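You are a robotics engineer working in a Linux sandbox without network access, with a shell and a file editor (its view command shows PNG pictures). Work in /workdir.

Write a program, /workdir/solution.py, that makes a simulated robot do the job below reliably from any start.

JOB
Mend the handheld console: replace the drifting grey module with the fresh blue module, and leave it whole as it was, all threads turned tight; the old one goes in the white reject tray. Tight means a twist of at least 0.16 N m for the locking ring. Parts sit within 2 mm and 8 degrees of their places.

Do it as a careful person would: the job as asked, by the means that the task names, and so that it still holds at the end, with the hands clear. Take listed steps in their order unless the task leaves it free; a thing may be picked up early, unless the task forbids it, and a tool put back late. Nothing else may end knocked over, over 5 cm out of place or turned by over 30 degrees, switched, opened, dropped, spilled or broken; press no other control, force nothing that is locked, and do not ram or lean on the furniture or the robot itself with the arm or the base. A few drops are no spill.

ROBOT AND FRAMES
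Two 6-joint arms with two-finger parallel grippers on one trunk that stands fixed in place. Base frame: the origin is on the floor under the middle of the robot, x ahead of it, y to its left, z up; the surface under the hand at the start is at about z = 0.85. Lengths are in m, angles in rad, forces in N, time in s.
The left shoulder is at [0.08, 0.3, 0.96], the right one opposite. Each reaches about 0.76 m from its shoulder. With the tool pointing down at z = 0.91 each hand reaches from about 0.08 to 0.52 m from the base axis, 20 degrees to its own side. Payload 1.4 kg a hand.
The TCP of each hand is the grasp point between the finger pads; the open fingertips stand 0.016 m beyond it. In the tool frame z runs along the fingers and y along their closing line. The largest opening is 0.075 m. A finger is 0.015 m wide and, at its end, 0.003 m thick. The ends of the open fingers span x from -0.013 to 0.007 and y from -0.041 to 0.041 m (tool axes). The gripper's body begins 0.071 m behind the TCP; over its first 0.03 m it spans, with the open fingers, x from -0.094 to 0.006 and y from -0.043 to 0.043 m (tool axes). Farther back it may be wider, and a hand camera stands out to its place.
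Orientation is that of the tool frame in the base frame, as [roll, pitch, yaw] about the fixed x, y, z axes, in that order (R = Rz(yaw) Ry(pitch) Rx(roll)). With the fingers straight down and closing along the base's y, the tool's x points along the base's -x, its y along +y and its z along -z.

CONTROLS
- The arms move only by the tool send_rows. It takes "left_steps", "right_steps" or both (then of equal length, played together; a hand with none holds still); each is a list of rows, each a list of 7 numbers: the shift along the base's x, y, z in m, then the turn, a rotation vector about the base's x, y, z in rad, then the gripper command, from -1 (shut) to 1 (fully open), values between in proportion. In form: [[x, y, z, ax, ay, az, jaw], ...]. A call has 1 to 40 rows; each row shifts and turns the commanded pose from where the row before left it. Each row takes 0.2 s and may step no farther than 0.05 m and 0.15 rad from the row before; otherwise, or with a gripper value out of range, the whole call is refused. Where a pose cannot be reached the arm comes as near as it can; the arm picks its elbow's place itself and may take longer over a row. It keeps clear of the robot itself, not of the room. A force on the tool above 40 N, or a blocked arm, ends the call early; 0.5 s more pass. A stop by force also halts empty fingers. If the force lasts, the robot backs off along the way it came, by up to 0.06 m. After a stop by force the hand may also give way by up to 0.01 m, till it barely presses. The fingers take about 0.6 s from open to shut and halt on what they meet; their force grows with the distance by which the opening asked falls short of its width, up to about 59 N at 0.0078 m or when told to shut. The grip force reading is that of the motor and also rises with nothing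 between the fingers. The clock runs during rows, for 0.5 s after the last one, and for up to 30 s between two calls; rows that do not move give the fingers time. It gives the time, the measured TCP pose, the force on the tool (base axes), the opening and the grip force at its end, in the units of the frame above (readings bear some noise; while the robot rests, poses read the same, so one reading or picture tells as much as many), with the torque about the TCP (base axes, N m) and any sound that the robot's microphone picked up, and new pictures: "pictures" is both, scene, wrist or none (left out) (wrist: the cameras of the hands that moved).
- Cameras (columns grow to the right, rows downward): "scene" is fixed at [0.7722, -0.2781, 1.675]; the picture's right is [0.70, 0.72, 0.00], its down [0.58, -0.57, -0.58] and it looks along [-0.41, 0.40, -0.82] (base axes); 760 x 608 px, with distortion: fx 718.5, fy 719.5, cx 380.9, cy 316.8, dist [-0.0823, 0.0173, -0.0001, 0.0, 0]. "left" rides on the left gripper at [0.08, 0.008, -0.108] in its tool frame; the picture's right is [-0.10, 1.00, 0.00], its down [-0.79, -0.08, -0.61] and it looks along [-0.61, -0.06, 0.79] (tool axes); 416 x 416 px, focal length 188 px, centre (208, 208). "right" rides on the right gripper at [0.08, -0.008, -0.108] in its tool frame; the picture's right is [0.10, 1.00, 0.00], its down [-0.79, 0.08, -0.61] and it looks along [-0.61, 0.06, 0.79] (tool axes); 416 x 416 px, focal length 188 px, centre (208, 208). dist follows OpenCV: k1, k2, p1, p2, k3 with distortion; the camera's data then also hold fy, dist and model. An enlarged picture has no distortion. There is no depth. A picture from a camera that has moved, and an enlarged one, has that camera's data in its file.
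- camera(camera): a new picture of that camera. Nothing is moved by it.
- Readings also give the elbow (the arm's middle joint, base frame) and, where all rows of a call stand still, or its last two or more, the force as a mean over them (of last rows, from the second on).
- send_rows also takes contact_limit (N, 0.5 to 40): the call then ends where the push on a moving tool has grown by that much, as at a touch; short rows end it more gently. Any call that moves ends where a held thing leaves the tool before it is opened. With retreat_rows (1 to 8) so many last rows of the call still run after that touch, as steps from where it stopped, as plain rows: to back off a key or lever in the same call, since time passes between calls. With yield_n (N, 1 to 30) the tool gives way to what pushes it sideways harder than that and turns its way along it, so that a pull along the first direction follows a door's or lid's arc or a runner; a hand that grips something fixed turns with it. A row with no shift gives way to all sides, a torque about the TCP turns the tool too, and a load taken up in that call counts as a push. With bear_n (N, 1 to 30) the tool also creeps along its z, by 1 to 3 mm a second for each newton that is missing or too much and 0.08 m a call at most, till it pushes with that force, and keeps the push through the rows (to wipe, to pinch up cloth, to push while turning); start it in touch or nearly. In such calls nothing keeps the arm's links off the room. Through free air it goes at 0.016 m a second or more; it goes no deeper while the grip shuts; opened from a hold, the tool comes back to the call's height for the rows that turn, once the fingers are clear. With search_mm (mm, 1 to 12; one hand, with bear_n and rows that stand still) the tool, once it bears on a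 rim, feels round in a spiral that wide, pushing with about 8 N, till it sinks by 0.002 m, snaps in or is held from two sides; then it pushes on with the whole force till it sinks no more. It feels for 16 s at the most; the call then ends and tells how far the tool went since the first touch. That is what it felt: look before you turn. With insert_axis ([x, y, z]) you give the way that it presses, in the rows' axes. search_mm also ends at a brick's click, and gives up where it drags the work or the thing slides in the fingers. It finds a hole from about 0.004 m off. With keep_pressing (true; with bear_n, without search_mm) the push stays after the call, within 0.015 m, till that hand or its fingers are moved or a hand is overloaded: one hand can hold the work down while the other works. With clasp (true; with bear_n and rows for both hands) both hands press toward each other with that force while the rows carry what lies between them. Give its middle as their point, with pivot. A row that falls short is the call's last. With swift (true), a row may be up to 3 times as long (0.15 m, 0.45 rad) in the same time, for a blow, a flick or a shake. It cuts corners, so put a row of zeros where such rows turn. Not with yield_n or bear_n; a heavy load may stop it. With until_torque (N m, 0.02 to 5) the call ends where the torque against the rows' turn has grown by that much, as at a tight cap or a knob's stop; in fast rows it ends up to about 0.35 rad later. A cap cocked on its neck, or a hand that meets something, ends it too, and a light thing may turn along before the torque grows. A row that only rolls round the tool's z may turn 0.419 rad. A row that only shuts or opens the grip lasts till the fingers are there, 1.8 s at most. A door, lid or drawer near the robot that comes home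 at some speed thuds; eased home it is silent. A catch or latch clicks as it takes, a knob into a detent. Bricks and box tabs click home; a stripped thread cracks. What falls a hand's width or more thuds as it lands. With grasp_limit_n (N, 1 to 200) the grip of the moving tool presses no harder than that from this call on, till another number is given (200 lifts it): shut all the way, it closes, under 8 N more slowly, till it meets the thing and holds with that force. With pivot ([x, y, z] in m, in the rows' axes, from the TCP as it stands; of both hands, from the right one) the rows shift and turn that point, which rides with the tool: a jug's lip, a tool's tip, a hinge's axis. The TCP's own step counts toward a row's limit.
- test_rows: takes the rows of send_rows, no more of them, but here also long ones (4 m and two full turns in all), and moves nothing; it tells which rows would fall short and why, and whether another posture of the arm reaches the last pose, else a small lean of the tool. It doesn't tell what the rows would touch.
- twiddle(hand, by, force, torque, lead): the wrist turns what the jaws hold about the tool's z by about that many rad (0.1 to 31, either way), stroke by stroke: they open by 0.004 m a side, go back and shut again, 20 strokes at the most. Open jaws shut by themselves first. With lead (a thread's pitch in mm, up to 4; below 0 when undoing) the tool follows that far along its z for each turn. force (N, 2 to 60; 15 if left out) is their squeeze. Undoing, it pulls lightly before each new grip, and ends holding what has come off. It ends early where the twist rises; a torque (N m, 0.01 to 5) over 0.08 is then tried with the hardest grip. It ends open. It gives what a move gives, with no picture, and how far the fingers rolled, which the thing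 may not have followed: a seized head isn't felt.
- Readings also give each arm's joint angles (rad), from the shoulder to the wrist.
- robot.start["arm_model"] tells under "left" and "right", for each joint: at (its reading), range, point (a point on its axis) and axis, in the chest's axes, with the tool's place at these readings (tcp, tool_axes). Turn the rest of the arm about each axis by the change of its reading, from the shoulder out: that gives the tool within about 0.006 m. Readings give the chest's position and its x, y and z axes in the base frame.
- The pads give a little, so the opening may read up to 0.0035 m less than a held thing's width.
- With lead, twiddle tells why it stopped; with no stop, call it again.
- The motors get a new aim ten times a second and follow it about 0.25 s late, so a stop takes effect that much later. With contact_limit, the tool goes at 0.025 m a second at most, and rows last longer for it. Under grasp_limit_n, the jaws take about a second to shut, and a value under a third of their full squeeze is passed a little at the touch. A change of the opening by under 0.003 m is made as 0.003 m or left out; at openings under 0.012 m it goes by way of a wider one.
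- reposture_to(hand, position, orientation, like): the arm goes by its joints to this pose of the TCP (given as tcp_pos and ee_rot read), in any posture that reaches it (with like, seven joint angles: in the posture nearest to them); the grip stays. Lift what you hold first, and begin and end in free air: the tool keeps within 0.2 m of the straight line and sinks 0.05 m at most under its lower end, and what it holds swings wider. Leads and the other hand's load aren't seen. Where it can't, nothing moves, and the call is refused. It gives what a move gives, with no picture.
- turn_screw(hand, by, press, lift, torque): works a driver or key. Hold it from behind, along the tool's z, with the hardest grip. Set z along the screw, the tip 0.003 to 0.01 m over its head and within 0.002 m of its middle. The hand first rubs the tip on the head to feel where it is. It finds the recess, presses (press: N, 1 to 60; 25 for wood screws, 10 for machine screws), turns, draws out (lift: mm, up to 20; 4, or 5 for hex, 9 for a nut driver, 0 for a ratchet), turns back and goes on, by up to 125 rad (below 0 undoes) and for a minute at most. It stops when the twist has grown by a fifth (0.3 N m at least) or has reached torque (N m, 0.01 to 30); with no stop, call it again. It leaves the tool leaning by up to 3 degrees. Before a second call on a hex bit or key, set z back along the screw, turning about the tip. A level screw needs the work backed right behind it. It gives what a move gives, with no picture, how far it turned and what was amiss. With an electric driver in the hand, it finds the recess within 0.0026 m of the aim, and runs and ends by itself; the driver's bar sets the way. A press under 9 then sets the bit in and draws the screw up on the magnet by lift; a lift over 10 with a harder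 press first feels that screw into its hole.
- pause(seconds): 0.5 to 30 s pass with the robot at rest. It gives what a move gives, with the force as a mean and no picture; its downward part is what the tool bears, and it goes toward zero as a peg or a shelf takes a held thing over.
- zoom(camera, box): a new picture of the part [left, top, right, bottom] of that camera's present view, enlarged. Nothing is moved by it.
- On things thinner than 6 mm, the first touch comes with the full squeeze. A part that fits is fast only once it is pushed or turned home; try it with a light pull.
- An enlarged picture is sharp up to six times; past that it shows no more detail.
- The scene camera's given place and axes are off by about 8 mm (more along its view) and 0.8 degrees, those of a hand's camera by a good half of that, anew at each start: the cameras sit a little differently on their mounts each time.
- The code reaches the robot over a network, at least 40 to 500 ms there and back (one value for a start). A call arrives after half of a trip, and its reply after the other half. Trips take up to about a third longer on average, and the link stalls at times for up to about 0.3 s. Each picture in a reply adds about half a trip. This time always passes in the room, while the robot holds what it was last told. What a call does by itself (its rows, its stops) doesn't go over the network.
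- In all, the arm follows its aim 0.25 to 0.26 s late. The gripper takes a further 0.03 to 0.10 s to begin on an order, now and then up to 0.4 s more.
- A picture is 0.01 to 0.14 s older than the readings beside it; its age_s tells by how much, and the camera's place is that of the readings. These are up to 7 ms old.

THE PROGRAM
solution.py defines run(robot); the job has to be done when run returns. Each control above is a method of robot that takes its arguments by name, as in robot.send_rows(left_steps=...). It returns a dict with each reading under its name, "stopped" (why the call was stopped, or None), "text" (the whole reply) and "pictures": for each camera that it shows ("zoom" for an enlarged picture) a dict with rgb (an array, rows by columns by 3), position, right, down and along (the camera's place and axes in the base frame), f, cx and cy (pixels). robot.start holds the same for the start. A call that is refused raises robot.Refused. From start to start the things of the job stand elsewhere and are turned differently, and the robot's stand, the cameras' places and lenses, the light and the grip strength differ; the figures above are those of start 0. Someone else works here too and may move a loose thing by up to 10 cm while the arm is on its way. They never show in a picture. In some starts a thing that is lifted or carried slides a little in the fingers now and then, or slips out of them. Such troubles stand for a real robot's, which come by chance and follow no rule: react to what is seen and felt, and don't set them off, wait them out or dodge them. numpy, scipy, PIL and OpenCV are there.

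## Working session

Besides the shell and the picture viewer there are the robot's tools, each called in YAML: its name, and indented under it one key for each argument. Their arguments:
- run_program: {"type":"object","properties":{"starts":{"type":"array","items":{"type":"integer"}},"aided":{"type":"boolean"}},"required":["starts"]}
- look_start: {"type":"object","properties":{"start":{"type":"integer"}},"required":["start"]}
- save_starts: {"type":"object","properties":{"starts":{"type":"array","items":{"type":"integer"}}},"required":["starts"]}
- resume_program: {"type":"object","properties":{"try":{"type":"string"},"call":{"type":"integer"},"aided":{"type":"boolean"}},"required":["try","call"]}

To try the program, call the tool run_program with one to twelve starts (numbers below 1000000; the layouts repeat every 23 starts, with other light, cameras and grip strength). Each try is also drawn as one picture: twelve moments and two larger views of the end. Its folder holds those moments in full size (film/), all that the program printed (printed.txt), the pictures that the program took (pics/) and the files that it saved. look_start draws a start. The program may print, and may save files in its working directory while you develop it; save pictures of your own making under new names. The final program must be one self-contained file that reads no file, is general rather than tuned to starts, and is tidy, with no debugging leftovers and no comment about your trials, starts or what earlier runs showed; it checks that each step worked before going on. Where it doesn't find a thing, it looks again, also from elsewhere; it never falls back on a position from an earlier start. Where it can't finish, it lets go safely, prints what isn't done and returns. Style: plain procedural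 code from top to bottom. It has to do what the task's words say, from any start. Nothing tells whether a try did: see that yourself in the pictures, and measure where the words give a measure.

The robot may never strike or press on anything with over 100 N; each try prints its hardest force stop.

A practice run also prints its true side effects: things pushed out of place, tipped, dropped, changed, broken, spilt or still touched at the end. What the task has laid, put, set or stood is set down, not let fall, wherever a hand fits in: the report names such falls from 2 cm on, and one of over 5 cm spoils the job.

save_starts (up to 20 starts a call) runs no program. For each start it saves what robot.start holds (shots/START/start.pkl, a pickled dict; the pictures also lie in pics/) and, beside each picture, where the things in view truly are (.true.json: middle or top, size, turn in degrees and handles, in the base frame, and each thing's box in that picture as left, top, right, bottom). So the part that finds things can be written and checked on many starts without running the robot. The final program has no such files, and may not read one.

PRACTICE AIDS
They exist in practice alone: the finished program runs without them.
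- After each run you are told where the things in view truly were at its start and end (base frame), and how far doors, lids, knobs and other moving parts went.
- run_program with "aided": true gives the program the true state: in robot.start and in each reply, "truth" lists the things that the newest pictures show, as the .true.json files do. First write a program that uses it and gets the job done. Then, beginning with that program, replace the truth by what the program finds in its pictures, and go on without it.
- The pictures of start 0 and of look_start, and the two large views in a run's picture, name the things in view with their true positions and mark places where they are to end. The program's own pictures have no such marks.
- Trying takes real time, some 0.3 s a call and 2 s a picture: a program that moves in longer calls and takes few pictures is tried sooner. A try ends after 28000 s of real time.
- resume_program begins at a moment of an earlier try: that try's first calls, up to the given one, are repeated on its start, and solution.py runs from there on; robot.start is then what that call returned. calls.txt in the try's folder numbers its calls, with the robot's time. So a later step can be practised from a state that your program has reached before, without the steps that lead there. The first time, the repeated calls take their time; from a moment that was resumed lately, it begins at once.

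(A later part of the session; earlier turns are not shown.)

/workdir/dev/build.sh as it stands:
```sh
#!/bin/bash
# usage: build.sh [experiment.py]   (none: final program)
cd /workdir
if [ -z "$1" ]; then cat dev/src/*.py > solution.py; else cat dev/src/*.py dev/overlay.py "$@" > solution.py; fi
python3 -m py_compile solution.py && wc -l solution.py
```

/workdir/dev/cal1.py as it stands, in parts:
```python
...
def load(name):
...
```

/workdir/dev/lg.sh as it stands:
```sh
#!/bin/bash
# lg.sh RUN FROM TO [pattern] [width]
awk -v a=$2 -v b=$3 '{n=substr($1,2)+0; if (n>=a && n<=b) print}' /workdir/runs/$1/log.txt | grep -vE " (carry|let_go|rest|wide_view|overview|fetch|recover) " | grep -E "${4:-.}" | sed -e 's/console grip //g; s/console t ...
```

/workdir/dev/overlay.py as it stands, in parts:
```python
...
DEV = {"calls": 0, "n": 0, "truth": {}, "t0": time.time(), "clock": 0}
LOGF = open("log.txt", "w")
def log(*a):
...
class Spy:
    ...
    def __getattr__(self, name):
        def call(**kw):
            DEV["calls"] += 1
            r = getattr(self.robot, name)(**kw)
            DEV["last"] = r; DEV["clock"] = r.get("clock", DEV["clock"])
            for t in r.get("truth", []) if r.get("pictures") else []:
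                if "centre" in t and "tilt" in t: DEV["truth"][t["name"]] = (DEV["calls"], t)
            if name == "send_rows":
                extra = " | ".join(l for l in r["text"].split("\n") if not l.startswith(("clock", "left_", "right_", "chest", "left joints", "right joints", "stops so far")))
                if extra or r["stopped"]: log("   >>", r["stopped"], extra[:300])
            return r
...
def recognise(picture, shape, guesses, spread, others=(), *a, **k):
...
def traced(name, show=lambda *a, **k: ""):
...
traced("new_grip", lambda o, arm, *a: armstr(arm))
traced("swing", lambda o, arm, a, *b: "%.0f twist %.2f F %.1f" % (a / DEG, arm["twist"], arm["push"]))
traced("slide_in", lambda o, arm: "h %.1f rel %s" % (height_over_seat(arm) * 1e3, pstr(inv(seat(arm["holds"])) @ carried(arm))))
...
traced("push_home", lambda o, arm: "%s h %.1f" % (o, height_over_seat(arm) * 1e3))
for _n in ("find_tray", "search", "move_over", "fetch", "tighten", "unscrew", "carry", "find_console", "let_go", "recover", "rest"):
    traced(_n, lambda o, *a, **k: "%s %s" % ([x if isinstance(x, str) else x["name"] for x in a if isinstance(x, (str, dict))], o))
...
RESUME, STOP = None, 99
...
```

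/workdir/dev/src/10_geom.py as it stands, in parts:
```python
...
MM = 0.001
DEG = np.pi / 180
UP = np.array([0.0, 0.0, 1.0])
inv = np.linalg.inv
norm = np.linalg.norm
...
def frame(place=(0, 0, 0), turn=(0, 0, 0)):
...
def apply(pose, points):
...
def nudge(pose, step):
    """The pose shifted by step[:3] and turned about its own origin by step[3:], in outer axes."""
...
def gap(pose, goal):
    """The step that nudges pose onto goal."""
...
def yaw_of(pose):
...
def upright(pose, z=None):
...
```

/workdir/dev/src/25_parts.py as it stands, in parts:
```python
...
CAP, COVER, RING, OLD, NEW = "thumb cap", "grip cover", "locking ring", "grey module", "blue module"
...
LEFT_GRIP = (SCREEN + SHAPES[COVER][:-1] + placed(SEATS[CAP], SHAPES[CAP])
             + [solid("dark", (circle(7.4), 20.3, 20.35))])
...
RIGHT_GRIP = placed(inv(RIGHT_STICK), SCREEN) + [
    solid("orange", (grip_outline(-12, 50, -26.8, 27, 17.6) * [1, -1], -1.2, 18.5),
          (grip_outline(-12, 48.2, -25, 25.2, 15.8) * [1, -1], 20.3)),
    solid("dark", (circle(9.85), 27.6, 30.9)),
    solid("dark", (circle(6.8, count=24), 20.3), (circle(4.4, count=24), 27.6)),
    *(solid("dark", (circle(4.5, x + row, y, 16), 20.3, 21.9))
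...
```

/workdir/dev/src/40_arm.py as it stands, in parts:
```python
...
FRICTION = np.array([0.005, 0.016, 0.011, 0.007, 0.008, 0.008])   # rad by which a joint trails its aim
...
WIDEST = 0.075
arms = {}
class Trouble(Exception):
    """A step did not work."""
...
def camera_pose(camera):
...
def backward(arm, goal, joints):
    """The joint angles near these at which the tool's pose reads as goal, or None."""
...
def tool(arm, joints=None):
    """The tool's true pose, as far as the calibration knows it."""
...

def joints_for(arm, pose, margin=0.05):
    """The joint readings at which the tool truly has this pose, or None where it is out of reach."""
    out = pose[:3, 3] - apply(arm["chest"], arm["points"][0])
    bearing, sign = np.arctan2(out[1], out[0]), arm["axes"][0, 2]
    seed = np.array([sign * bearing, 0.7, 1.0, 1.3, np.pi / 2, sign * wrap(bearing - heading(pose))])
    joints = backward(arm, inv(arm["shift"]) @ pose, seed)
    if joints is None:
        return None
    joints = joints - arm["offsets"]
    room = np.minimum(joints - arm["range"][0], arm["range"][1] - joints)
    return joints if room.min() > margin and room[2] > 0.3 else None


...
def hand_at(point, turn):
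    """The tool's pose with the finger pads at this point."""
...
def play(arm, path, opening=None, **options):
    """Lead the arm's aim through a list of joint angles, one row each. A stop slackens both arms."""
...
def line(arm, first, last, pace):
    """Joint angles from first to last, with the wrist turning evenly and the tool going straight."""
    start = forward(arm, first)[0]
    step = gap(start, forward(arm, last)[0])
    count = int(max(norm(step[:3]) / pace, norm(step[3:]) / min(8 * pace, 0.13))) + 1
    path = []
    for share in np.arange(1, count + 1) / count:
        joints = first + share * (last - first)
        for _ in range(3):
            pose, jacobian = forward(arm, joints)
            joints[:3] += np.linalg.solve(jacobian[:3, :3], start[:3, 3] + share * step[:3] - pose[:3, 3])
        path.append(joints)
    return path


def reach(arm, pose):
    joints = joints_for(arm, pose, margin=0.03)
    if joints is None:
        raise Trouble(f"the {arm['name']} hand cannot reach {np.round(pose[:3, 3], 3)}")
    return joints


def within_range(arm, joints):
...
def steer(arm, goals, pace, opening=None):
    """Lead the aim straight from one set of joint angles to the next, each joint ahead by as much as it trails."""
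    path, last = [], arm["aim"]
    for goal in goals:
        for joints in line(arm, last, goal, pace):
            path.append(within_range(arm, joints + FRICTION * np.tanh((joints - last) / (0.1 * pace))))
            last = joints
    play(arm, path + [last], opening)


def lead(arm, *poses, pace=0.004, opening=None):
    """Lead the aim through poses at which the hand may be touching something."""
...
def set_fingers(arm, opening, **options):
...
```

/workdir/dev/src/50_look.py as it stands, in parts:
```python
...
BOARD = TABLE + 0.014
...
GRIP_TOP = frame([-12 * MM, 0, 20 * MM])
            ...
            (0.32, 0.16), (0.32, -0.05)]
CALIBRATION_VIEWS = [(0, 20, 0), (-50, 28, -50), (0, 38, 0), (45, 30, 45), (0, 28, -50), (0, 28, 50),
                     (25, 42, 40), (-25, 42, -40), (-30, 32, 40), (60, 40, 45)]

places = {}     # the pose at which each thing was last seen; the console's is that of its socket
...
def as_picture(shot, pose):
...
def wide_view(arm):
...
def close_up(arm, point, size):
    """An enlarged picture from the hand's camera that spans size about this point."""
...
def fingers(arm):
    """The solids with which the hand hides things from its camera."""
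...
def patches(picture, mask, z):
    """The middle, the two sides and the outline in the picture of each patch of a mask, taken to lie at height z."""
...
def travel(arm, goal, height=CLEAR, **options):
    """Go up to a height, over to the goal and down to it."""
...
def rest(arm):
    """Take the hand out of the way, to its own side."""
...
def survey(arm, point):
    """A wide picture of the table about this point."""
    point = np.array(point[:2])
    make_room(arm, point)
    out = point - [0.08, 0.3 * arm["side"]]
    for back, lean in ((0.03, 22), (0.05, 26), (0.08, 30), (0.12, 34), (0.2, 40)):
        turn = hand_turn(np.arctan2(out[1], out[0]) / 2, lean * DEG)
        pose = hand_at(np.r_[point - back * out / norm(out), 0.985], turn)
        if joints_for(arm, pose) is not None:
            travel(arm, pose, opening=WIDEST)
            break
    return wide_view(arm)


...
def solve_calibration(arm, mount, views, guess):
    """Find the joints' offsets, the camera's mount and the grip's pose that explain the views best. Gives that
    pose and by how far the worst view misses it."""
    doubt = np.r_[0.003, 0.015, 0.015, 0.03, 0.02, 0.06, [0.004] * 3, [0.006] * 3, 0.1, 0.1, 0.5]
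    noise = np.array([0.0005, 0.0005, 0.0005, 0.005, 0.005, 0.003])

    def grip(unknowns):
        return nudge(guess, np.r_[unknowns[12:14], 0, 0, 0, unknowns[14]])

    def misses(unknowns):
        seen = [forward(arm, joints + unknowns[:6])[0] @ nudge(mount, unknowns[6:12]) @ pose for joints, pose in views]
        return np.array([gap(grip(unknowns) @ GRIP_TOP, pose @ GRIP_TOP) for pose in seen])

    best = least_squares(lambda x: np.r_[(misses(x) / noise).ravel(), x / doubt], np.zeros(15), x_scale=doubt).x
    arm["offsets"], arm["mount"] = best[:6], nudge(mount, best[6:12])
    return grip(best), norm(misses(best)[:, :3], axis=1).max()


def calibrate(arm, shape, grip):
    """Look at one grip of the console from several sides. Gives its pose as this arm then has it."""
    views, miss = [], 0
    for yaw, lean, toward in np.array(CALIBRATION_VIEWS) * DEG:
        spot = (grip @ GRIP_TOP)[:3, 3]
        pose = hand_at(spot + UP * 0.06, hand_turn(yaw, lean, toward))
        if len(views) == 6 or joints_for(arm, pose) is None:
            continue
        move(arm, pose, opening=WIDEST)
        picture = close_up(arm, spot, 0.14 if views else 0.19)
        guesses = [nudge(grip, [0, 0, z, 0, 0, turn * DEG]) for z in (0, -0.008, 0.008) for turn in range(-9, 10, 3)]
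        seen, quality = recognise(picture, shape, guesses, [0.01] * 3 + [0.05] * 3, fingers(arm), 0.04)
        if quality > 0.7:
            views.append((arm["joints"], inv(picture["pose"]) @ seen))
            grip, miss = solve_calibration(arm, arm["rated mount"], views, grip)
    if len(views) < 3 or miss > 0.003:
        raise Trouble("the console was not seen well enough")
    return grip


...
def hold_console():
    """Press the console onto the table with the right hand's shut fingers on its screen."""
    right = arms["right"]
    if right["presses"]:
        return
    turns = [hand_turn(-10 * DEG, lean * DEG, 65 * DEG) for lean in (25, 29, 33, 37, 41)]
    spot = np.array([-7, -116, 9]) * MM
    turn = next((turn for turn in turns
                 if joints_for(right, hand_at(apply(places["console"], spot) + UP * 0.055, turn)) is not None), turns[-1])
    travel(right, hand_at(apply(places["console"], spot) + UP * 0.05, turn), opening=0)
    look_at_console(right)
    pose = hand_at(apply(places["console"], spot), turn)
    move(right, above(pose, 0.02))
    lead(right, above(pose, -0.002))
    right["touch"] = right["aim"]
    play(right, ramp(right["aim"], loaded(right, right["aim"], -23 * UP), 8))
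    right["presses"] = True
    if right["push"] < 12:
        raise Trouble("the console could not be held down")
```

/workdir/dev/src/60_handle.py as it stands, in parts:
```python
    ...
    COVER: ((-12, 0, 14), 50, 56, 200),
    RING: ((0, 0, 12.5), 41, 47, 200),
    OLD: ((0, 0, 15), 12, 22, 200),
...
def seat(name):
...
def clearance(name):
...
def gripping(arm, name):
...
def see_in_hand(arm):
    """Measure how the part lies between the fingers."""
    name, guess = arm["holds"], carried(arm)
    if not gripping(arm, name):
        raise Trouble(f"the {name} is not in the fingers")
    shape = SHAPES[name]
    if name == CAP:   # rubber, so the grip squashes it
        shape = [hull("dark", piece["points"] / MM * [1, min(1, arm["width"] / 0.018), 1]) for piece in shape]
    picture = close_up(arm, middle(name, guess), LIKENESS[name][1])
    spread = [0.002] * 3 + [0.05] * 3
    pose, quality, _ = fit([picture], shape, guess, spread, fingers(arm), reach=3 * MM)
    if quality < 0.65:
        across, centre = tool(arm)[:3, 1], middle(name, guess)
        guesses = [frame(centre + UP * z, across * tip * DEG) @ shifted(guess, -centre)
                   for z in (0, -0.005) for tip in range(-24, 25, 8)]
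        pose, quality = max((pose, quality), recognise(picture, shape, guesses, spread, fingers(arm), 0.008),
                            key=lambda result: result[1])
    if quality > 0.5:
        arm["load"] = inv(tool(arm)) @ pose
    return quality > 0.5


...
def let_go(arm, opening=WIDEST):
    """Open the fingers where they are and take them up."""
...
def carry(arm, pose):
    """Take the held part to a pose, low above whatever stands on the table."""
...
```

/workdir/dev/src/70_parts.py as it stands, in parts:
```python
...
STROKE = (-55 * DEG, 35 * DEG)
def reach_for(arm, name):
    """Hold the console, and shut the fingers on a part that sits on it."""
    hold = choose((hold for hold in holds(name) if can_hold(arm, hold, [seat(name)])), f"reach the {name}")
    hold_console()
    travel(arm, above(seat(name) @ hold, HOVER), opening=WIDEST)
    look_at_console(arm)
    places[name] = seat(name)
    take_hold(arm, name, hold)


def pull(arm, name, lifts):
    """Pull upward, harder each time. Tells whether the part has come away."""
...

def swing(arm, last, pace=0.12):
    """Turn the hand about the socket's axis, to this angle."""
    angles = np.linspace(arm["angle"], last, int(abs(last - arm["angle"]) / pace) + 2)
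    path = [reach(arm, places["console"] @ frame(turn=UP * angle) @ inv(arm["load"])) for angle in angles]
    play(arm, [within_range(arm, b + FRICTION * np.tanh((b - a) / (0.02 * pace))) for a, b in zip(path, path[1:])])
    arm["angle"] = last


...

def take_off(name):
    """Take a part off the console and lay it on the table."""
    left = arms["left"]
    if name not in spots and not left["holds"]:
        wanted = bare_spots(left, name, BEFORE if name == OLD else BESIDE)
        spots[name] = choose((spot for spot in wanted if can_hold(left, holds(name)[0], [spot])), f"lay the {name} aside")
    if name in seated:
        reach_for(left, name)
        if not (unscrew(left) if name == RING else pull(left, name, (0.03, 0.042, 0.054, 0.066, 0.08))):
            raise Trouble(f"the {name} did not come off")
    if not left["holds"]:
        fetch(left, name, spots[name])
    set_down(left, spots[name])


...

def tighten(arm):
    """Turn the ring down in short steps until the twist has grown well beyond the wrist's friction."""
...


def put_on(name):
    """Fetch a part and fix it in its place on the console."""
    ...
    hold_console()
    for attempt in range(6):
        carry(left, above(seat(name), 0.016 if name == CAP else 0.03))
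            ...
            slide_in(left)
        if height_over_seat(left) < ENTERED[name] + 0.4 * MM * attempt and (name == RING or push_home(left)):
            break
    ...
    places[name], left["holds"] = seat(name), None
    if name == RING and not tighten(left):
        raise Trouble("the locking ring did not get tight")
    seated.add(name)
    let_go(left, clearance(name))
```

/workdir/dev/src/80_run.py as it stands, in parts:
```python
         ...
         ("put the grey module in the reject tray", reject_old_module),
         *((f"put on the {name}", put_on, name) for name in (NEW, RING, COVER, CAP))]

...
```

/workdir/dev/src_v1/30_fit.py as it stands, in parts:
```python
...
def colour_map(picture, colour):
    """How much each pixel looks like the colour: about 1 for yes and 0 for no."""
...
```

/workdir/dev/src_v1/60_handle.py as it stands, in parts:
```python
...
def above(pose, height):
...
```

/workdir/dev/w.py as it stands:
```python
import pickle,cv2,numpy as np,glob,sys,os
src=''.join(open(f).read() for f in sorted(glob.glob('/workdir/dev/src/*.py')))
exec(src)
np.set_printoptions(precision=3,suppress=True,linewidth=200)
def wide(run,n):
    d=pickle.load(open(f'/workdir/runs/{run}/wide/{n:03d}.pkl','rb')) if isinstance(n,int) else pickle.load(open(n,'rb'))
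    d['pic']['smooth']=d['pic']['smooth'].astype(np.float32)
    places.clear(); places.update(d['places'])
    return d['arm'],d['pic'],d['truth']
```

```bash
cd /workdir && python3 - <<'EOF'
def sub(p, *pairs):
    s=open(p).read()
    for a,b in pairs:
        assert s.count(a)==1,(p,a,s.count(a))
        s=s.replace(a,b)
    open(p,'w').write(s)
sub('dev/src/40_arm.py',
('''def joints_for(arm, pose, margin=0.05):
    """The joint readings at which the tool truly has this pose, or None where it is out of reach."""''',
'''def joints_for(arm, pose, margin=0.05, bend=0.55):
    """The joint readings at which the tool truly has this pose, or None where that takes a joint too near its end
    or the elbow too straight."""'''),
("room.min() > margin and room[2] > 0.3 else None","room.min() > margin and joints[2] > bend else None"),
("    joints = joints_for(arm, pose, margin=0.03)\n","    joints = joints_for(arm, pose, margin=0.03, bend=0.3)\n"),
('''    count = int(max(norm(step[:3]) / pace, norm(step[3:]) / min(8 * pace, 0.13))) + 1
    path = []
    for share in np.arange(1, count + 1) / count:
''','''    turn = max(norm(step[3:]), 1.4 * np.abs(last - first)[:4].max())
    count = int(max(norm(step[:3]) / pace, turn / min(8 * pace, 0.13))) + 1
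    steps = np.r_[np.ones(count - 1), (0.6, 0.3, 0.1) if pace > 0.01 else 1]
    path = []
    for share in np.cumsum(steps) / count:
'''),
("np.tanh((joints - last) / (0.1 * pace))","np.tanh((joints - last) / min(0.1 * pace, 0.001))"),
)
sub('dev/src/50_look.py',
("        if joints_for(arm, pose) is not None:\n            travel(arm, pose, opening=WIDEST)","        if joints_for(arm, pose, bend=0.9) is not None:\n            travel(arm, pose, opening=WIDEST)"),
("doubt = np.r_[0.003, 0.015, 0.015, 0.03, 0.02, 0.06,","doubt = np.r_[0.003, 0.015, 0.015, 0.05, 0.04, 0.06,"),
("if len(views) == 6 or joints_for(arm, pose) is None:","if len(views) == 6 or joints_for(arm, pose, bend=0.95) is None:"),
('''        guesses = [nudge(grip, [0, 0, z, 0, 0, turn * DEG]) for z in (0, -0.008, 0.008) for turn in range(-9, 10, 3)]
''','''        sags = (0, -0.04, 0.04) if views else (0, -0.04, 0.04, -0.08, 0.08, -0.12, 0.12)
        guesses = [tool(arm) @ inv(tool(arm, arm["joints"] + [0, 0, 0, sag, 0, 0])) @ grip @ frame(turn=UP * turn * DEG)
                   for sag in sags for turn in range(-9, 10, 3)]
'''),
("CALIBRATION_VIEWS = [(0, 20, 0), (-50, 28, -50), (0, 38, 0), (45, 30, 45), (0, 28, -50), (0, 28, 50),\n                     (25, 42, 40), (-25, 42, -40), (-30, 32, 40), (60, 40, 45)]",
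 "CALIBRATION_VIEWS = [(0, 20, 0), (-50, 28, -50), (0, 38, 0), (45, 30, 45), (0, 28, -50), (0, 28, 50),\n                     (-25, 42, -40), (-30, 34, 40), (25, 42, 40), (60, 40, 45)]"),
('''    if quality < 0.65:
        turned = [nudge(guess, np.r_[0, 0, 0, UP * turn * DEG]) for turn in range(-30, 31, 5)]
        pose, quality = recognise(wide_view(arm), shape, turned, spread, hidden, 0.12)
        if quality > 0.65:
            places["console"] = upright(pose, BOARD) @ inv(end)
        raise Trouble("the console was not where it had been")
    if arm["name"] == "left" or norm(gap(guess, pose)[:2]) > 0.006:
        places["console"] = upright(pose) @ inv(end)
''','''    if quality < 0.65 and arm["name"] == "right":
        turned = [nudge(guess, np.r_[0, 0, 0, UP * turn * DEG]) for turn in range(-40, 41, 4)]
        pose, quality = recognise(wide_view(arm), shape, turned, spread, hidden, 0.12)
    if quality < 0.65:
        rest(arms["right"])
        raise Trouble("the console was not where it had been")
    if arm["name"] == "left":
        places["console"] = upright(pose)
    elif norm(gap(guess, pose)[:2]) > 0.006 or abs(gap(guess, pose)[5]) > 2 * DEG:
        places["console"] = upright(pose, BOARD) @ inv(end)
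'''),
('''    turn = next((turn for turn in turns
                 if joints_for(right, hand_at(apply(places["console"], spot) + UP * 0.055, turn)) is not None), turns[-1])
    travel(right, hand_at(apply(places["console"], spot) + UP * 0.05, turn), opening=0)
''','''    hover = apply(places["console"], spot) + UP * 0.05
    turn = next((turn for turn in turns if joints_for(right, hand_at(hover, turn), bend=1.1) is not None), turns[-1])
    travel(right, hand_at(hover, turn), opening=0)
'''),
)
sub('dev/src/60_handle.py',("RING: ((0, 0, 12.5), 41, 47, 200)","RING: ((0, 0, 13.5), 41, 47, 200)"))
p='dev/src/70_parts.py'; s=open(p).read()
a=s.index('def swing'); b=s.index('def take_off')
s=s[:a]+'''def about_socket(arm, angle):
    return places["console"] @ frame(turn=UP * angle) @ inv(arm["load"])


def swing(arm, first, last, pace, rise=0.0):
    """Turn the hand about the socket's axis, from one angle to another."""
    angles = np.linspace(first, last, int(abs(last - first) / pace) + 2)
    path = [reach(arm, above(about_socket(arm, angle), rise)) for angle in angles]
    play(arm, [within_range(arm, b + FRICTION * np.tanh((b - a) / (0.02 * pace))) for a, b in zip(path, path[1:])])


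def new_grip(arm, first, last):
    """Let go of the ring, turn back above the console's edges and take hold again."""
    set_fingers(arm, clearance(RING))
    lead(arm, above(about_socket(arm, first), 0.01))
    swing(arm, first, last, 0.12, 0.01)
    lead(arm, about_socket(arm, last))
    set_fingers(arm, 0)
    if not gripping(arm, RING):
        raise Trouble("the fingers did not shut on the locking ring")


def unscrew(arm):
    for stroke in range(12):
        new_grip(arm, STROKE[1] if stroke else 0, STROKE[0])
        swing(arm, *STROKE, 0.12 if stroke else 0.06)
        if stroke > 2 and pull(arm, RING, [0.018]):
            return True
    return False


'''+s[b:]
a=s.index('def tighten'); b=s.index('def put_on')
s=s[:a]+'''def tighten():
    """Turn the ring down in short steps until the twist has grown well beyond the wrist's friction."""
    left, twists = arms["left"], []
    reach_for(left, RING)
    angles = np.linspace(STROKE[1], STROKE[0], 12)
    for stroke in range(11):
        new_grip(left, STROKE[0] if stroke else 0, STROKE[1])
        for first, last in zip(angles, angles[1:]):
            swing(left, first, last, 0.05)
            twists.append(left["twist"])
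            if len(twists) > 1 and np.mean(twists[-2:]) - min(np.median(twists), 0.14) > 0.22:
                return let_go(left, clearance(RING))
    raise Trouble("the locking ring did not get tight")


'''+s[b:]
s=s.replace('''    if name == RING and not tighten(left):
        raise Trouble("the locking ring did not get tight")
''','')
s=s.replace("for attempt in range(6):","for attempt in range(8):").replace("0.4 * MM * attempt","0.25 * MM * attempt")
open(p,'w').write(s)
sub('dev/src/80_run.py',('''         *((f"put on the {name}", put_on, name) for name in (NEW, RING, COVER, CAP))]''','''         *((f"put on the {name}", put_on, name) for name in (NEW, RING)),
         ("tighten the locking ring", tighten),
         *((f"put on the {name}", put_on, name) for name in (COVER, CAP))]'''))
sub('dev/overlay.py',
('''traced("swing", lambda o, arm, a, *b: "%.0f twist''','''traced("swing", lambda o, arm, f, a, *b: "%.0f twist'''),
('"fetch", "tighten", "unscrew"','"fetch", "unscrew"'),
('''            if name == "send_rows":
''','''            if name == "send_rows":
                print(DEV["calls"], "%.1f" % r["clock"], list(kw)[0][0], len(list(kw.values())[0]), *["%s F%s T%s w%.1f g%.0f" % (s[0], r[s + "_ft_force"], r[s + "_ft_torque"], 1e3 * r[s + "_gripper_width"], r[s + "_finger_force"]) for s in ("left", "right")], file=CALLF, flush=True)
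'''),
('LOGF = open("log.txt", "w")','LOGF = open("log.txt", "w"); CALLF = open("forces.txt", "w")'),
)
EOF
dev/build.sh dev/full.py
```

```text
1452 solution.py
```

run_program:
  starts: [4,1,14,9]
  aided: true

```text
start 4: the program ran to its end; ended at 337 s after 186 calls; force stops 0; side effects: none; picture: runs/041_start4/film.png
truly, at the start (base frame, m): fresh blue module middle [0.559, 0.213, 0.861], turned 93.0 degrees; console grip cover middle [0.47, 0.211, 0.874], turned -90.0 degrees; console thumb cap middle [0.482, 0.211, 0.887], turned -90.0 degrees; white reject tray top [0.46, -0.085, 0.854], turned -90.0 degrees; spares tray middle [0.46, 0.325, 0.853], turned -90.0 degrees; handheld console middle [0.47, 0.12, 0.873], turned -90.0 degrees; white reject tray middle [0.46, -0.085, 0.853], turned -90.0 degrees; sponge middle [0.65, 0.27, 0.866]; rubber stamp middle [0.665, 0.435, 0.889], turned -90.0 degrees; board brush middle [0.645, -0.1, 0.867], turned -10.0 degrees; repair ticket middle [0.637, 0.55, 0.85], turned -90.0 degrees; new joystick module middle [0.746, 0.26, 0.863], turned -90.0 degrees; new joystick module middle [0.746, 0.222, 0.863], turned -90.0 degrees; flux-stained main board middle [0.663, 0.05, 0.854], turned -90.0 degrees; new joystick module middle [0.746, 0.184, 0.863], turned -90.0 degrees; scrap tray middle [0.77, 0.35, 0.867], turned -90.0 degrees
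truly, at the end (base frame, m): fresh blue module middle [0.559, 0.213, 0.861], turned 93.0 degrees; console grip cover middle [0.47, 0.211, 0.874], turned -90.0 degrees; console thumb cap middle [0.482, 0.211, 0.887], turned -90.0 degrees; white reject tray top [0.46, -0.085, 0.854], turned -90.0 degrees; spares tray middle [0.46, 0.325, 0.853], turned -90.0 degrees; handheld console middle [0.47, 0.12, 0.873], turned -90.0 degrees; white reject tray middle [0.46, -0.085, 0.853], turned -90.0 degrees; sponge middle [0.65, 0.27, 0.866]; rubber stamp middle [0.665, 0.435, 0.889], turned -90.0 degrees; board brush middle [0.645, -0.1, 0.867], turned -10.0 degrees; repair ticket middle [0.637, 0.55, 0.85], turned -90.0 degrees; new joystick module middle [0.746, 0.26, 0.863], turned -90.0 degrees; new joystick module middle [0.746, 0.222, 0.863], turned -90.0 degrees; flux-stained main board middle [0.663, 0.05, 0.854], turned -90.0 degrees; new joystick module middle [0.746, 0.184, 0.863], turned -90.0 degrees; scrap tray middle [0.77, 0.35, 0.867], turned -90.0 degrees
truly, parts that move: tweezers leg turns from 0 (shut) to 4 (open) degrees: -0 at the start, -0 to -0 on the way, -0 at the end
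Stopped because the console was not seen well enough. Not done: find the console; take off the thumb cap; take off the grip cover; take off the locking ring; take off the grey module; put the grey module in the reject tray; put on the blue module; put on the locking ring; tighten the locking ring; put on the grip cover; put on the thumb cap
clock 337 calls 186 cpu 71 ['the console was not seen well enough@30', 'the console was not seen well enough@61', 'the console was not seen well enough@92', 'the console was not seen well enough@123', 'the console was not seen well enough@154', 'the console was not seen well enough@185']

start 1: the program ran to its end; ended at 629 s after 321 calls; force stops 0; side effects: none; picture: runs/041_start1/film.png
truly, at the start (base frame, m): fresh blue module middle [0.372, 0.084, 0.861], turned 9.0 degrees; console grip cover middle [0.47, 0.111, 0.874], turned -90.0 degrees; console thumb cap middle [0.482, 0.111, 0.887], turned -90.0 degrees; white reject tray top [0.46, -0.185, 0.854], turned -90.0 degrees; spares tray middle [0.46, 0.225, 0.853], turned -90.0 degrees; white reject tray middle [0.46, -0.185, 0.853], turned -90.0 degrees; board brush middle [0.645, -0.2, 0.867], turned -10.0 degrees; rubber stamp middle [0.665, 0.335, 0.889], turned -90.0 degrees; repair ticket middle [0.637, 0.45, 0.85], turned -90.0 degrees; sponge middle [0.65, 0.17, 0.866]; handheld console middle [0.47, 0.02, 0.873], turned -90.0 degrees; flux-stained main board middle [0.663, -0.05, 0.854], turned -90.0 degrees; ink pad middle [0.75, 0.445, 0.858], turned -90.0 degrees; scrap tray middle [0.77, 0.25, 0.867], turned -90.0 degrees; new joystick module middle [0.746, 0.16, 0.863], turned -90.0 degrees; worn joystick module middle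 [0.773, 0.272, 0.863], turned -90.0 degrees
truly, at the end (base frame, m): fresh blue module middle [0.48, 0.112, 0.875], turned -88.0 degrees; locking ring middle [0.48, 0.113, 0.872], turned -116.0 degrees; console grip cover middle [0.468, 0.113, 0.874], turned -89.0 degrees; console thumb cap middle [0.48, 0.113, 0.887], turned -87.0 degrees; drifting grey module middle [0.46, -0.187, 0.865], turned -90.0 degrees; white reject tray top [0.46, -0.185, 0.854], turned -90.0 degrees; spares tray middle [0.46, 0.225, 0.853], turned -90.0 degrees; white reject tray middle [0.46, -0.185, 0.853], turned -90.0 degrees; rubber stamp middle [0.665, 0.335, 0.889], turned -90.0 degrees; board brush middle [0.645, -0.2, 0.867], turned -10.0 degrees; repair ticket middle [0.637, 0.45, 0.85], turned -90.0 degrees; sponge middle [0.65, 0.17, 0.866]; handheld console middle [0.469, 0.022, 0.873], turned -89.0 degrees; ink pad middle [0.75, 0.445, 0.858], turned -90.0 degrees; flux-stained main board middle [0.663, -0.05, 0.854], turned -90.0 degrees; scrap tray middle [0.77, 0.25, 0.867], turned -90.0 degrees
clock 628 calls 321 cpu 20 []

start 14: the program ran to its end; ended at 363 s after 177 calls; force stops 0; side effects: handheld new is still touched; picture: runs/041_start14/film.png
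truly, at the start (base frame, m): fresh blue module middle [0.33, -0.135, 0.861], turned -86.0 degrees; console grip cover middle [0.42, 0.111, 0.874], turned -90.0 degrees; console thumb cap middle [0.432, 0.111, 0.887], turned -90.0 degrees; white reject tray top [0.41, -0.185, 0.854], turned -90.0 degrees; spares tray middle [0.41, 0.225, 0.853], turned -90.0 degrees; white reject tray middle [0.41, -0.185, 0.853], turned -90.0 degrees; rubber stamp middle [0.615, 0.335, 0.889], turned -90.0 degrees; board brush middle [0.595, -0.2, 0.867], turned -10.0 degrees; sponge middle [0.6, 0.17, 0.866]; repair ticket middle [0.587, 0.45, 0.85], turned -90.0 degrees; handheld console middle [0.42, 0.02, 0.873], turned -90.0 degrees; ink pad middle [0.7, 0.445, 0.858], turned -90.0 degrees; scrap tray middle [0.72, 0.25, 0.867], turned -90.0 degrees; flux-stained main board middle [0.613, -0.05, 0.854], turned -90.0 degrees; new joystick module middle [0.696, 0.16, 0.863], turned -90.0 degrees; new joystick module middle [0.696, 0.122, 0.863], turned -90.0 degrees
truly, at the end (base frame, m): fresh blue module middle [0.358, 0.318, 0.954], turned -90.0 degrees; locking ring middle [0.508, 0.295, 0.858], turned -37.0 degrees; console grip cover middle [0.44, 0.382, 0.86], turned -90.0 degrees; console thumb cap middle [0.453, 0.312, 0.859], turned -90.0 degrees; drifting grey module middle [0.411, -0.185, 0.865], turned -89.0 degrees; white reject tray top [0.41, -0.185, 0.854], turned -90.0 degrees; spares tray middle [0.41, 0.225, 0.853], turned -90.0 degrees; white reject tray middle [0.41, -0.185, 0.853], turned -90.0 degrees; rubber stamp middle [0.615, 0.335, 0.889], turned -90.0 degrees; board brush middle [0.595, -0.2, 0.867], turned -10.0 degrees; sponge middle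 [0.6, 0.17, 0.866]; handheld console middle [0.419, 0.019, 0.873], turned -90.0 degrees; flux-stained main board middle [0.613, -0.05, 0.854], turned -90.0 degrees; scrap tray middle [0.72, 0.25, 0.867], turned -90.0 degrees; new joystick module middle [0.696, 0.16, 0.863], turned -90.0 degrees; new joystick module middle [0.696, 0.122, 0.863], turned -90.0 degrees
Stopped because a pose was out of the right hand's reach. Not done: put on the blue module; put on the locking ring; tighten the locking ring; put on the grip cover; put on the thumb cap
clock 363 calls 177 cpu 17 ["a pose was out of the right hand's reach@160", "a pose was out of the right hand's reach@163", "a pose was out of the right hand's reach@166", "a pose was out of the right hand's reach@169", "a pose was out of the right hand's reach@172", "a pose was out of the right hand's reach@175"]

start 9: the program ran to its end; ended at 195 s after 108 calls; force stops 0; side effects: none; picture: runs/041_start9/film.png
truly, at the start (base frame, m): fresh blue module middle [0.508, 0.242, 0.861], turned 58.0 degrees; console grip cover middle [0.42, 0.061, 0.874], turned -90.0 degrees; console thumb cap middle [0.432, 0.061, 0.887], turned -90.0 degrees; white reject tray top [0.41, -0.235, 0.854], turned -90.0 degrees; white reject tray middle [0.41, -0.235, 0.853], turned -90.0 degrees; spares tray middle [0.41, 0.175, 0.853], turned -90.0 degrees; board brush middle [0.595, -0.25, 0.867], turned -10.0 degrees; repair ticket middle [0.587, 0.4, 0.85], turned -90.0 degrees; rubber stamp middle [0.615, 0.285, 0.889], turned -90.0 degrees; handheld console middle [0.42, -0.03, 0.873], turned -90.0 degrees; sponge middle [0.6, 0.12, 0.866]; flux-stained main board middle [0.613, -0.1, 0.854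], turned -90.0 degrees; ink pad middle [0.7, 0.395, 0.858], turned -90.0 degrees; board tray middle [0.655, -0.1, 0.856], turned -90.0 degrees; scrap tray middle [0.72, 0.2, 0.867], turned -90.0 degrees; new joystick module middle [0.696, 0.11, 0.863], turned -90.0 degrees
truly, at the end (base frame, m): fresh blue module middle [0.508, 0.242, 0.861], turned 58.0 degrees; locking ring middle [0.432, 0.061, 0.872], turned -90.0 degrees; console grip cover middle [0.42, 0.061, 0.874], turned -90.0 degrees; console thumb cap middle [0.432, 0.061, 0.887], turned -90.0 degrees; white reject tray top [0.41, -0.235, 0.854], turned -90.0 degrees; white reject tray middle [0.41, -0.235, 0.853], turned -90.0 degrees; spares tray middle [0.41, 0.175, 0.853], turned -90.0 degrees; board brush middle [0.595, -0.25, 0.867], turned -10.0 degrees; repair ticket middle [0.587, 0.4, 0.85], turned -90.0 degrees; rubber stamp middle [0.615, 0.285, 0.889], turned -90.0 degrees; handheld console middle [0.42, -0.03, 0.873], turned -90.0 degrees; sponge middle [0.6, 0.12, 0.866]; flux-stained main board middle [0.613, -0.1, 0.854], turned -90.0 degrees; ink pad middle [0.7, 0.395, 0.858], turned -90.0 degrees; board tray middle [0.655, -0.1, 0.856], turned -90.0 degrees; worn joystick module middle [0.723, 0.222, 0.863], turned -90.0 degrees
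Stopped because the console was not seen well enough. Not done: find the console; take off the thumb cap; take off the grip cover; take off the locking ring; take off the grey module; put the grey module in the reject tray; put on the blue module; put on the locking ring; tighten the locking ring; put on the grip cover; put on the thumb cap
clock 194 calls 108 cpu 34 ['the console was not seen well enough@17', 'the console was not seen well enough@35', 'the console was not seen well enough@53', 'the console was not seen well enough@71', 'the console was not seen well enough@89', 'the console was not seen well enough@107']
```

```bash
cd /workdir; dev/lg.sh 041_start4 0 31 "rec|calib|grips_in" 150; echo; dev/lg.sh 041_start9 0 18 "rec|calib|grips_in|move" 150; echo; dev/lg.sh 041_start14 140 166 "" 260
```

```text
[3 6] grips_in (495.5 198.9 864.0 | 0.0 0.0 -0.4)
[5 10] grips_in (494.0 195.2 864.0 | 0.0 0.0 2.6)
[7 11] rec#1 LEFT_GRIP q=1.00 (496.3 203.2 864.7 | -1.0 -2.3 1.1) d(2.3 8.0 0.7 | -1.1 -2.2 7.6)
[9 15] rec#2 LEFT_GRIP q=0.97 (476.6 201.3 865.7 | 0.1 0.5 0.5) d(-6.5 -6.6 1.7 | 0.1 0.5 8.8)
[11 18] rec#3 LEFT_GRIP q=0.96 (475.3 208.9 864.2 | 0.1 -0.1 -0.4) d(1.3 -0.0 0.2 | 0.1 -0.1 9.2)
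[13 22] rec#4 LEFT_GRIP q=0.99 (473.9 208.7 864.3 | -0.2 -0.2 -0.5) d(-0.3 -0.6 0.3 | -0.2 -0.2 8.9)
[15 26] rec#5 LEFT_GRIP q=0.99 (473.5 208.3 863.6 | 0.1 0.1 -0.8) d(-0.5 -0.3 -0.4 | 0.1 0.1 8.8)
[17 29] rec#6 LEFT_GRIP q=0.99 (473.2 206.9 863.5 | -0.3 0.4 -0.8) d(-0.8 -1.1 -0.5 | -0.3 0.4 9.0)
[17 29] calibrate left (473.1 208.6 864.0 | 0.0 0.0 -0.3) offs [ 0. -0.001 0.009 0.033 -0.008 -0.025] mount (8.2 1.7 -5.7 | -0.3 -0.1 -0.0)
[20 37] rec#7 RIGHT_GRIP q=0.30 (502.2 55.3 869.0 | -0.1 -1.0 -1.2) d(30.2 28.7 5.0 | -0.1 -1.0 8.1)
[22 40] rec#8 RIGHT_GRIP q=0.28 (497.5 69.5 869.0 | 2.7 -4.5 -2.3) d(25.5 42.9 5.0 | 2.2 -4.8 7.2)
[24 44] rec#9 RIGHT_GRIP q=0.38 (497.6 60.0 873.3 | 2.3 -5.3 -1.7) d(25.5 33.4 9.3 | 1.8 -5.5 7.7)
[26 47] rec#10 RIGHT_GRIP q=0.20 (509.5 48.3 868.8 | 1.1 -2.2 -6.0) d(37.5 21.8 4.8 | 0.8 -2.3 3.4)
[28 51] rec#11 RIGHT_GRIP q=0.31 (508.9 74.2 873.4 | 2.7 -5.0 -2.3) d(36.8 47.6 9.4 | 2.2 -5.2 7.1)
[30 54] rec#12 RIGHT_GRIP q=0.26 (476.9 61.2 869.2 | 0.8 -5.9 -2.7) d(4.8 34.7 5.2 | 0.2 -5.9 6.6)
[30 54] !! TROUBLE in calibrate : the console was not seen well enough | blue module [559, 213, 861] y93.0 t0; cover [470, 211, 874] y-90.0 t0; cap [4

[3 6] grips_in (436.0 80.5 864.0 | 0.0 0.0 0.5)
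[5 10] grips_in (445.6 26.2 864.0 | 0.0 0.0 4.7)
[6 12] move l pads [433.4 24.7 946.1] w 75.0 F 0.6 err (-0.3 -0.4 2.1 | -0.2 -0.1 -0.2)
[7 12] rec#1 LEFT_GRIP q=0.50 (449.0 46.3 869.2 | -2.3 4.4 0.6) d(3.4 20.1 5.2 | -2.2 4.4 5.0)
[8 16] move l pads [432.2 24.1 941.6] w 75.0 F 0.8 err (-1.4 -1.1 -2.4 | 0.3 0.2 -0.1)
[9 16] rec#2 LEFT_GRIP q=0.27 (453.5 25.7 860.7 | 0.2 0.3 -1.1) d(7.8 -0.5 -3.3 | 0.2 0.3 3.1)
[10 19] move l pads [434.5 25.7 942.5] w 75.0 F -0.4 err (0.8 0.5 -1.4 | -0.1 0.1 -0.1)
[11 19] rec#3 LEFT_GRIP q=0.25 (464.9 51.2 863.6 | 1.4 -0.6 0.4) d(19.3 25.0 -0.4 | 1.4 -0.7 4.6)
[12 22] move l pads [435. 25.1 945.1] w 75.0 F -1.0 err (1.2 -0.2 1.1 | 0.2 -0.4 0.3)
[13 22] rec#4 LEFT_GRIP q=0.46 (447.8 49.1 873.3 | 0.2 4.8 -1.4) d(2.2 22.9 9.3 | 0.4 4.7 2.9)
[14 26] move l pads [433.3 26.2 944. ] w 75.0 F 0.1 err (-0.4 1.0 0.1 | -0.1 0.2 0.3)
[15 26] rec#5 LEFT_GRIP q=0.31 (479.3 23.9 861.7 | -0.3 0.7 -2.2) d(33.7 -2.3 -2.3 | -0.3 0.7 2.1)
[16 31] move l pads [434.1 24.5 944.5] w 75.0 F -0.7 err (0.4 -0.7 0.5 | 0.1 -0.0 -0.1)
[17 31] rec#6 LEFT_GRIP q=0.67 (438.7 53.5 870.4 | -3.0 -3.6 0.2) d(-6.9 27.3 6.4 | -3.1 -3.5 4.3)
[17 31] !! TROUBLE in calibrate : the console was not seen well enough | blue module [508, 242, 861] y58.0 t0; cover [420, 61, 874] y-90.0 t0; cap [43

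[140 303] move r pads [ 406.7 -187.5 879.9] w 17.8 F -0.5 err (-1.2 0.3 -1.2 | 0.1 0.2 0.1)
[141 303] fit#30 greymodule q=0.87 (405.0 -186.0 864.7 | -0.1 0.3 -0.2) d(0.1 -0.0 -0.1 | -0.2 0.1 -0.3)
[141 303] see_in_hand True r pads [ 406.7 -187.5 879.9] w 17.8 F -0.5 part (405.0 -186.0 864.7 | -0.1 0.3 -0.2) hold (1.6 -1.6 15.2 | -0.0 -13.6 0.1) | blue module [330, -135, 861] y-86.0 t0; grey module [411, -184, 875] y-90.0 t1
[145 309] rec#31 greymodule q=0.90 (405.2 -186.5 853.7 | -0.3 -0.1 0.3) d(0.5 0.2 -0.3 | -0.3 -0.1 0.0)
[145 309] locate grey module True (405.2 -186.5 853.7 | 0.0 0.0 0.3) | blue module [330, -135, 861] y-86.0 t0; grey module [411, -185, 865] y-89.0 t0
[145 309] set_down (406.3 -186.3 854.0 | 0.0 0.0 0.0)
[146 312] travel r pads [ 377.4 -196.2 986.3] w 74.6 F -0.7 err (-0.5 -0.1 1.3 | 0.1 -0.2 0.3)
[147 312] wide_view
[147 312] tray_in [ 0.4059 -0.1872 0.855 ] white reject tray [410, -185, 853] y-90.0 t0
[147 312] find_tray [] None
[148 312] rec#32 greymodule q=0.94 (407.0 -186.5 853.5 | 0.1 -0.2 0.3) d(1.8 -0.0 -0.1 | 0.1 -0.2 0.1)
[148 312] locate grey module True (407.0 -186.5 853.5 | 0.0 0.0 0.3) | blue module [330, -135, 861] y-86.0 t0; grey module [411, -185, 865] y-89.0 t0
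[148 312] ==== STEP 6 put on the blue module | blue module [330, -135, 861] y-86.0 t0; cover [440, 382, 860] y-90.0 t0; cap [453, 312, 859] y-90.0 t0; console [419, 19, 873] y-90.0 t0; locking ring [508, 295, 858] y-37.0 t0; grey module [411, -185, 865] y-89.0
[149 312] overview
[149 312] hints blue module [[0.325, -0.156, 0.856], [0.336, -0.144, 0.856]]
[150 316] travel r pads [ 309.8 -160.5 987. ] w 74.6 F -0.1 err (-1.1 -0.9 1.9 | 0.2 -0.2 -0.3)
[151 316] wide_view
[151 316] hints blue module [[0.319, -0.135, 0.856]]
[152 316] rec#33 bluemodule q=0.96 (325.4 -136.0 851.0 | 0.4 -0.0 3.3) d(6.3 -0.6 1.0 | 0.4 -0.0 3.3)
[152 316] locate blue module True (325.4 -136.0 851.0 | 0.0 0.0 3.3) | blue module [330, -135, 861] y-86.0 t0; grey module [411, -185, 865] y-89.0 t0
[152 316] search ['blue module'] None
[153 320] travel r pads [ 361.3 -319.7 960. ] w 74.6 F 1.3 err (1.3 0.3 -0.0 | -0.1 0.2 0.4)
[154 326] travel l pads [ 326.7 -134.8 904.5] w 39.7 F -1.3 err (1.3 1.1 -1.5 | 0.2 -0.0 0.2)
[155 326] rec#34 bluemodule q=0.93 (324.6 -137.2 853.6 | -0.5 -0.1 3.0) d(-0.8 -1.2 2.7 | -0.5 -0.1 -0.3)
[155 326] locate blue module True (324.6 -137.2 853.6 | 0.0 0.0 3.0) | blue module [330, -135, 861] y-86.0 t0; grey module [411, -185, 865] y-89.0 t0
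[156 329] move l pads [ 326.8 -135.8 867.6] w 39.7 F 0.1 err (2.2 1.4 -1.0 | -0.0 -0.0 -0.1)
[157 330] take_hold l pads [ 326.4 -136.5 869.8] w 17.8 F 0.7
[158 332] move l pads [ 327. -137.9 887.2] w 17.8 F 1.6 err (0.6 -1.3 2.4 | -0.2 -0.1 -0.1)
[159 332] fit#35 bluemodule q=0.93 (325.1 -137.1 871.0 | -0.8 -0.2 2.5) d(-2.0 0.8 -1.2 | -0.6 -0.1 -0.2)
[159 332] see_in_hand True l pads [ 327. -137.9 887.2] w 17.8 F 1.6 part (325.1 -137.1 871.0 | -0.8 -0.2 2.5) hold (2.0 -1.0 16.2 | 0.7 -25.9 -0.1) | blue module [331, -136, 878] y-87.0 t0; grey module [411, -185, 865] y-89.0 t0
[160 334] >> None right hand out of reach, approached as far as the arm can: row 5 (row 5: the arm would meet the other arm; short by 0.022 m and 0.035 rad)
[160 334] !! TROUBLE in travel : a pose was out of the right hand's reach | blue module [331, -136, 878] y-87.0 t0(old); cover [440, 382, 860] y-90.0 t0(old); cap [453, 312, 859] y-90.0 t0(old); console [419, 19, 873] y-90.0 t0(old); locking ring [508, 295, 85
[163 338] >> None right hand out of reach, approached as far as the arm can: row 1 (row 1: the arm would meet the other arm; short by 0.027 m and 0.052 rad)
[163 338] !! TROUBLE in travel : a pose was out of the right hand's reach | blue module [331, -136, 878] y-87.0 t0(old); cover [440, 382, 860] y-90.0 t0(old); cap [453, 312, 859] y-90.0 t0(old); console [419, 19, 873] y-90.0 t0(old); locking ring [508, 295, 85
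[166 342] >> None right hand out of reach, approached as far as the arm can: row 1 (row 1: the arm would meet the other arm; short by 0.028 m and 0.052 rad)
[166 342] !! TROUBLE in travel : a pose was out of the right hand's reach | blue module [331, -136, 878] y-87.0 t0(old); cover [440, 382, 860] y-90.0 t0(old); cap [453, 312, 859] y-90.0 t0(old); console [419, 19, 873] y-90.0 t0(old); locking ring [508, 295, 85
```

```bash
cd /workdir && cat > dev/ed.py <<'EOF'
def sub(p, *pairs):
    p='/workdir/dev/'+p if p.endswith('overlay.py') else '/workdir/dev/src/'+p
    s=open(p).read()
    for a,b in pairs:
        assert s.count(a)==1,(p,a,s.count(a))
        s=s.replace(a,b)
    open(p,'w').write(s)
def cut(p, start, end, new):
    p='/workdir/dev/src/'+p
    s=open(p).read(); a=s.index(start); b=s.index(end,a) if end else len(s)
    open(p,'w').write(s[:a]+new+s[b:])
EOF
python3 - <<'EOF'
exec(open('/workdir/dev/ed.py').read())
sub('50_look.py',
('''def calibrate(arm, shape, grip):''','''def rough_poses(arm, picture, grip):
    """The poses that a grip may have, going by its orange patch, for each amount by which the wrist may sag."""
    poses = []
    for sag in (0, -0.035, 0.035, -0.07, 0.07, -0.105, 0.105):
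        error = tool(arm, arm["joints"] + [0, 0, 0, sag, 0, 0]) @ inv(tool(arm))
        view = dict(picture, pose=error @ picture["pose"])
        found = [spot for spot, sides, _ in patches(view, colour_map(picture, "orange") > 0.5, BOARD + 0.013)
                 if sides[0] > 0.03 and sides[1] < 0.16]
        spot = min(found, key=lambda spot: norm(spot - grip[:3, 3]), default=(grip @ GRIP_TOP)[:3, 3])
        poses += [inv(error) @ frame([*spot[:2], BOARD], UP * (yaw_of(grip) + turn * DEG)) @ frame([0.012, 0, 0])
                  for turn in range(-9, 10, 3)]
    return poses


def calibrate(arm, shape, grip):'''),
('''        picture = close_up(arm, spot, 0.14 if views else 0.19)
        sags = (0, -0.04, 0.04) if views else (0, -0.04, 0.04, -0.08, 0.08, -0.12, 0.12)
        guesses = [tool(arm) @ inv(tool(arm, arm["joints"] + [0, 0, 0, sag, 0, 0])) @ grip @ frame(turn=UP * turn * DEG)
                   for sag in sags for turn in range(-9, 10, 3)]
        seen, quality = recognise(picture, shape, guesses, [0.01] * 3 + [0.05] * 3, fingers(arm), 0.04)
''','''        picture = close_up(arm, spot, 0.15 if views else 0.23)
        seen, quality = recognise(picture, shape, rough_poses(arm, picture, grip), [0.01] * 3 + [0.05] * 3, fingers(arm))
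'''))
sub('70_parts.py',('''    hold_console()
    for attempt in range(8):
        carry(left, above(seat(name), 0.016 if name == CAP else 0.03))
''','''    for attempt in range(8):
        carry(left, above(seat(name), 0.016 if name == CAP else 0.03))
        hold_console()
'''))
EOF
cat > /tmp/t.py <<'EOF'
exec(open('/workdir/dev/w.py').read())
import json,time
from PIL import Image
for run,side,shape,g,skip in (('041_start4','right',RIGHT_GRIP,frame([.472,.0265,BOARD]),6),('041_start9','left',LEFT_GRIP,frame([.4456,.0262,BOARD],[0,0,4.7*DEG]),0),('041_start14','right',RIGHT_GRIP,frame([.43,-.07,BOARD]),6)):
    arm=pickle.load(open(f'/workdir/runs/{run}/cp_0.pkl','rb'))['arms'][side]
    for f in sorted(glob.glob(f'/workdir/runs/{run}/pics/*_zoom.png'))[skip:skip+6]:
        shot=json.load(open(f[:-4]+'.json')); shot['rgb']=np.array(Image.open(f).convert('RGB'))
        cam=camera_pose(shot); T=cam@inv(arm['mount'])
        arm['joints']=backward(arm,T,joints_for(arm,T,margin=-1,bend=0))
        pic=as_picture(shot,cam); t=time.time()
        seen,q=recognise(pic,shape,rough_poses(arm,pic,g),[0.01]*3+[0.05]*3,fingers(arm))
        print(run,f[-12:],'%.2f'%q,gap(g,seen)*[1e3,1e3,1e3,57,57,57],'%.1fs'%(time.time()-t))
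EOF
python3 /tmp/t.py
```

```text
041_start4 025_zoom.png 0.98 [ 0.388 27.921 17.744  6.565 -3.364 -0.154] 1.3s
041_start4 027_zoom.png 1.00 [ 4.356 21.164 19.911  6.468 -3.504 -0.282] 1.2s
041_start4 030_zoom.png 1.00 [ 4.863 21.77  21.743  5.843 -4.097 -0.45 ] 1.2s
041_start4 032_zoom.png 0.99 [ 3.856 22.269 25.72   5.64  -4.382 -0.292] 1.1s
041_start4 035_zoom.png 0.97 [ 1.328 20.171 23.589  5.953 -3.562  0.238] 1.5s
041_start4 037_zoom.png 1.00 [ 2.361 19.669 22.506  5.68  -3.434  0.181] 1.9s
041_start9 009_zoom.png 0.98 [-5.297 20.117  9.131 -3.502 -2.899 -3.54 ] 1.2s
041_start9 011_zoom.png 0.88 [-9.502 17.252 12.164 -4.378 -2.354 -3.968] 1.1s
041_start9 014_zoom.png 0.94 [-9.204 18.411 13.772 -4.13  -2.868 -4.007] 1.1s
041_start9 016_zoom.png 0.99 [-5.508 23.642 11.794 -3.335 -2.705 -3.59 ] 1.0s
041_start9 019_zoom.png 0.93 [-9.712 20.353 16.723 -4.083 -2.283 -4.195] 1.2s
041_start9 022_zoom.png 0.54 [-2.115 30.876  3.268 -1.856 -1.488 -1.926] 1.1s
041_start14 025_zoom.png 1.00 [-1.633 10.261 14.115  1.673 -3.858 -1.354] 1.2s
041_start14 028_zoom.png 0.36 [ 9.4   15.878  7.796 -0.96   1.807 -3.053] 1.2s
041_start14 030_zoom.png 0.89 [-4.767 11.893 14.193  2.512 -3.243 -1.63 ] 1.2s
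041_start14 033_zoom.png 0.93 [-1.532  2.372 14.307  2.245 -3.001 -1.706] 1.3s
041_start14 035_zoom.png 0.99 [-1.884  4.319 14.619  1.128 -3.022 -1.773] 1.3s
041_start14 038_zoom.png 0.40 [13.813 12.191  3.18  -0.917  1.005 -4.302] 1.2s
```

```bash
cd /workdir && python3 - <<'EOF'
exec(open('/workdir/dev/ed.py').read())
sub('50_look.py',('''    poses = []
    for sag''','''    poses = [grip]
    for sag'''))
EOF
dev/build.sh dev/full.py
```

```text
1463 solution.py
```

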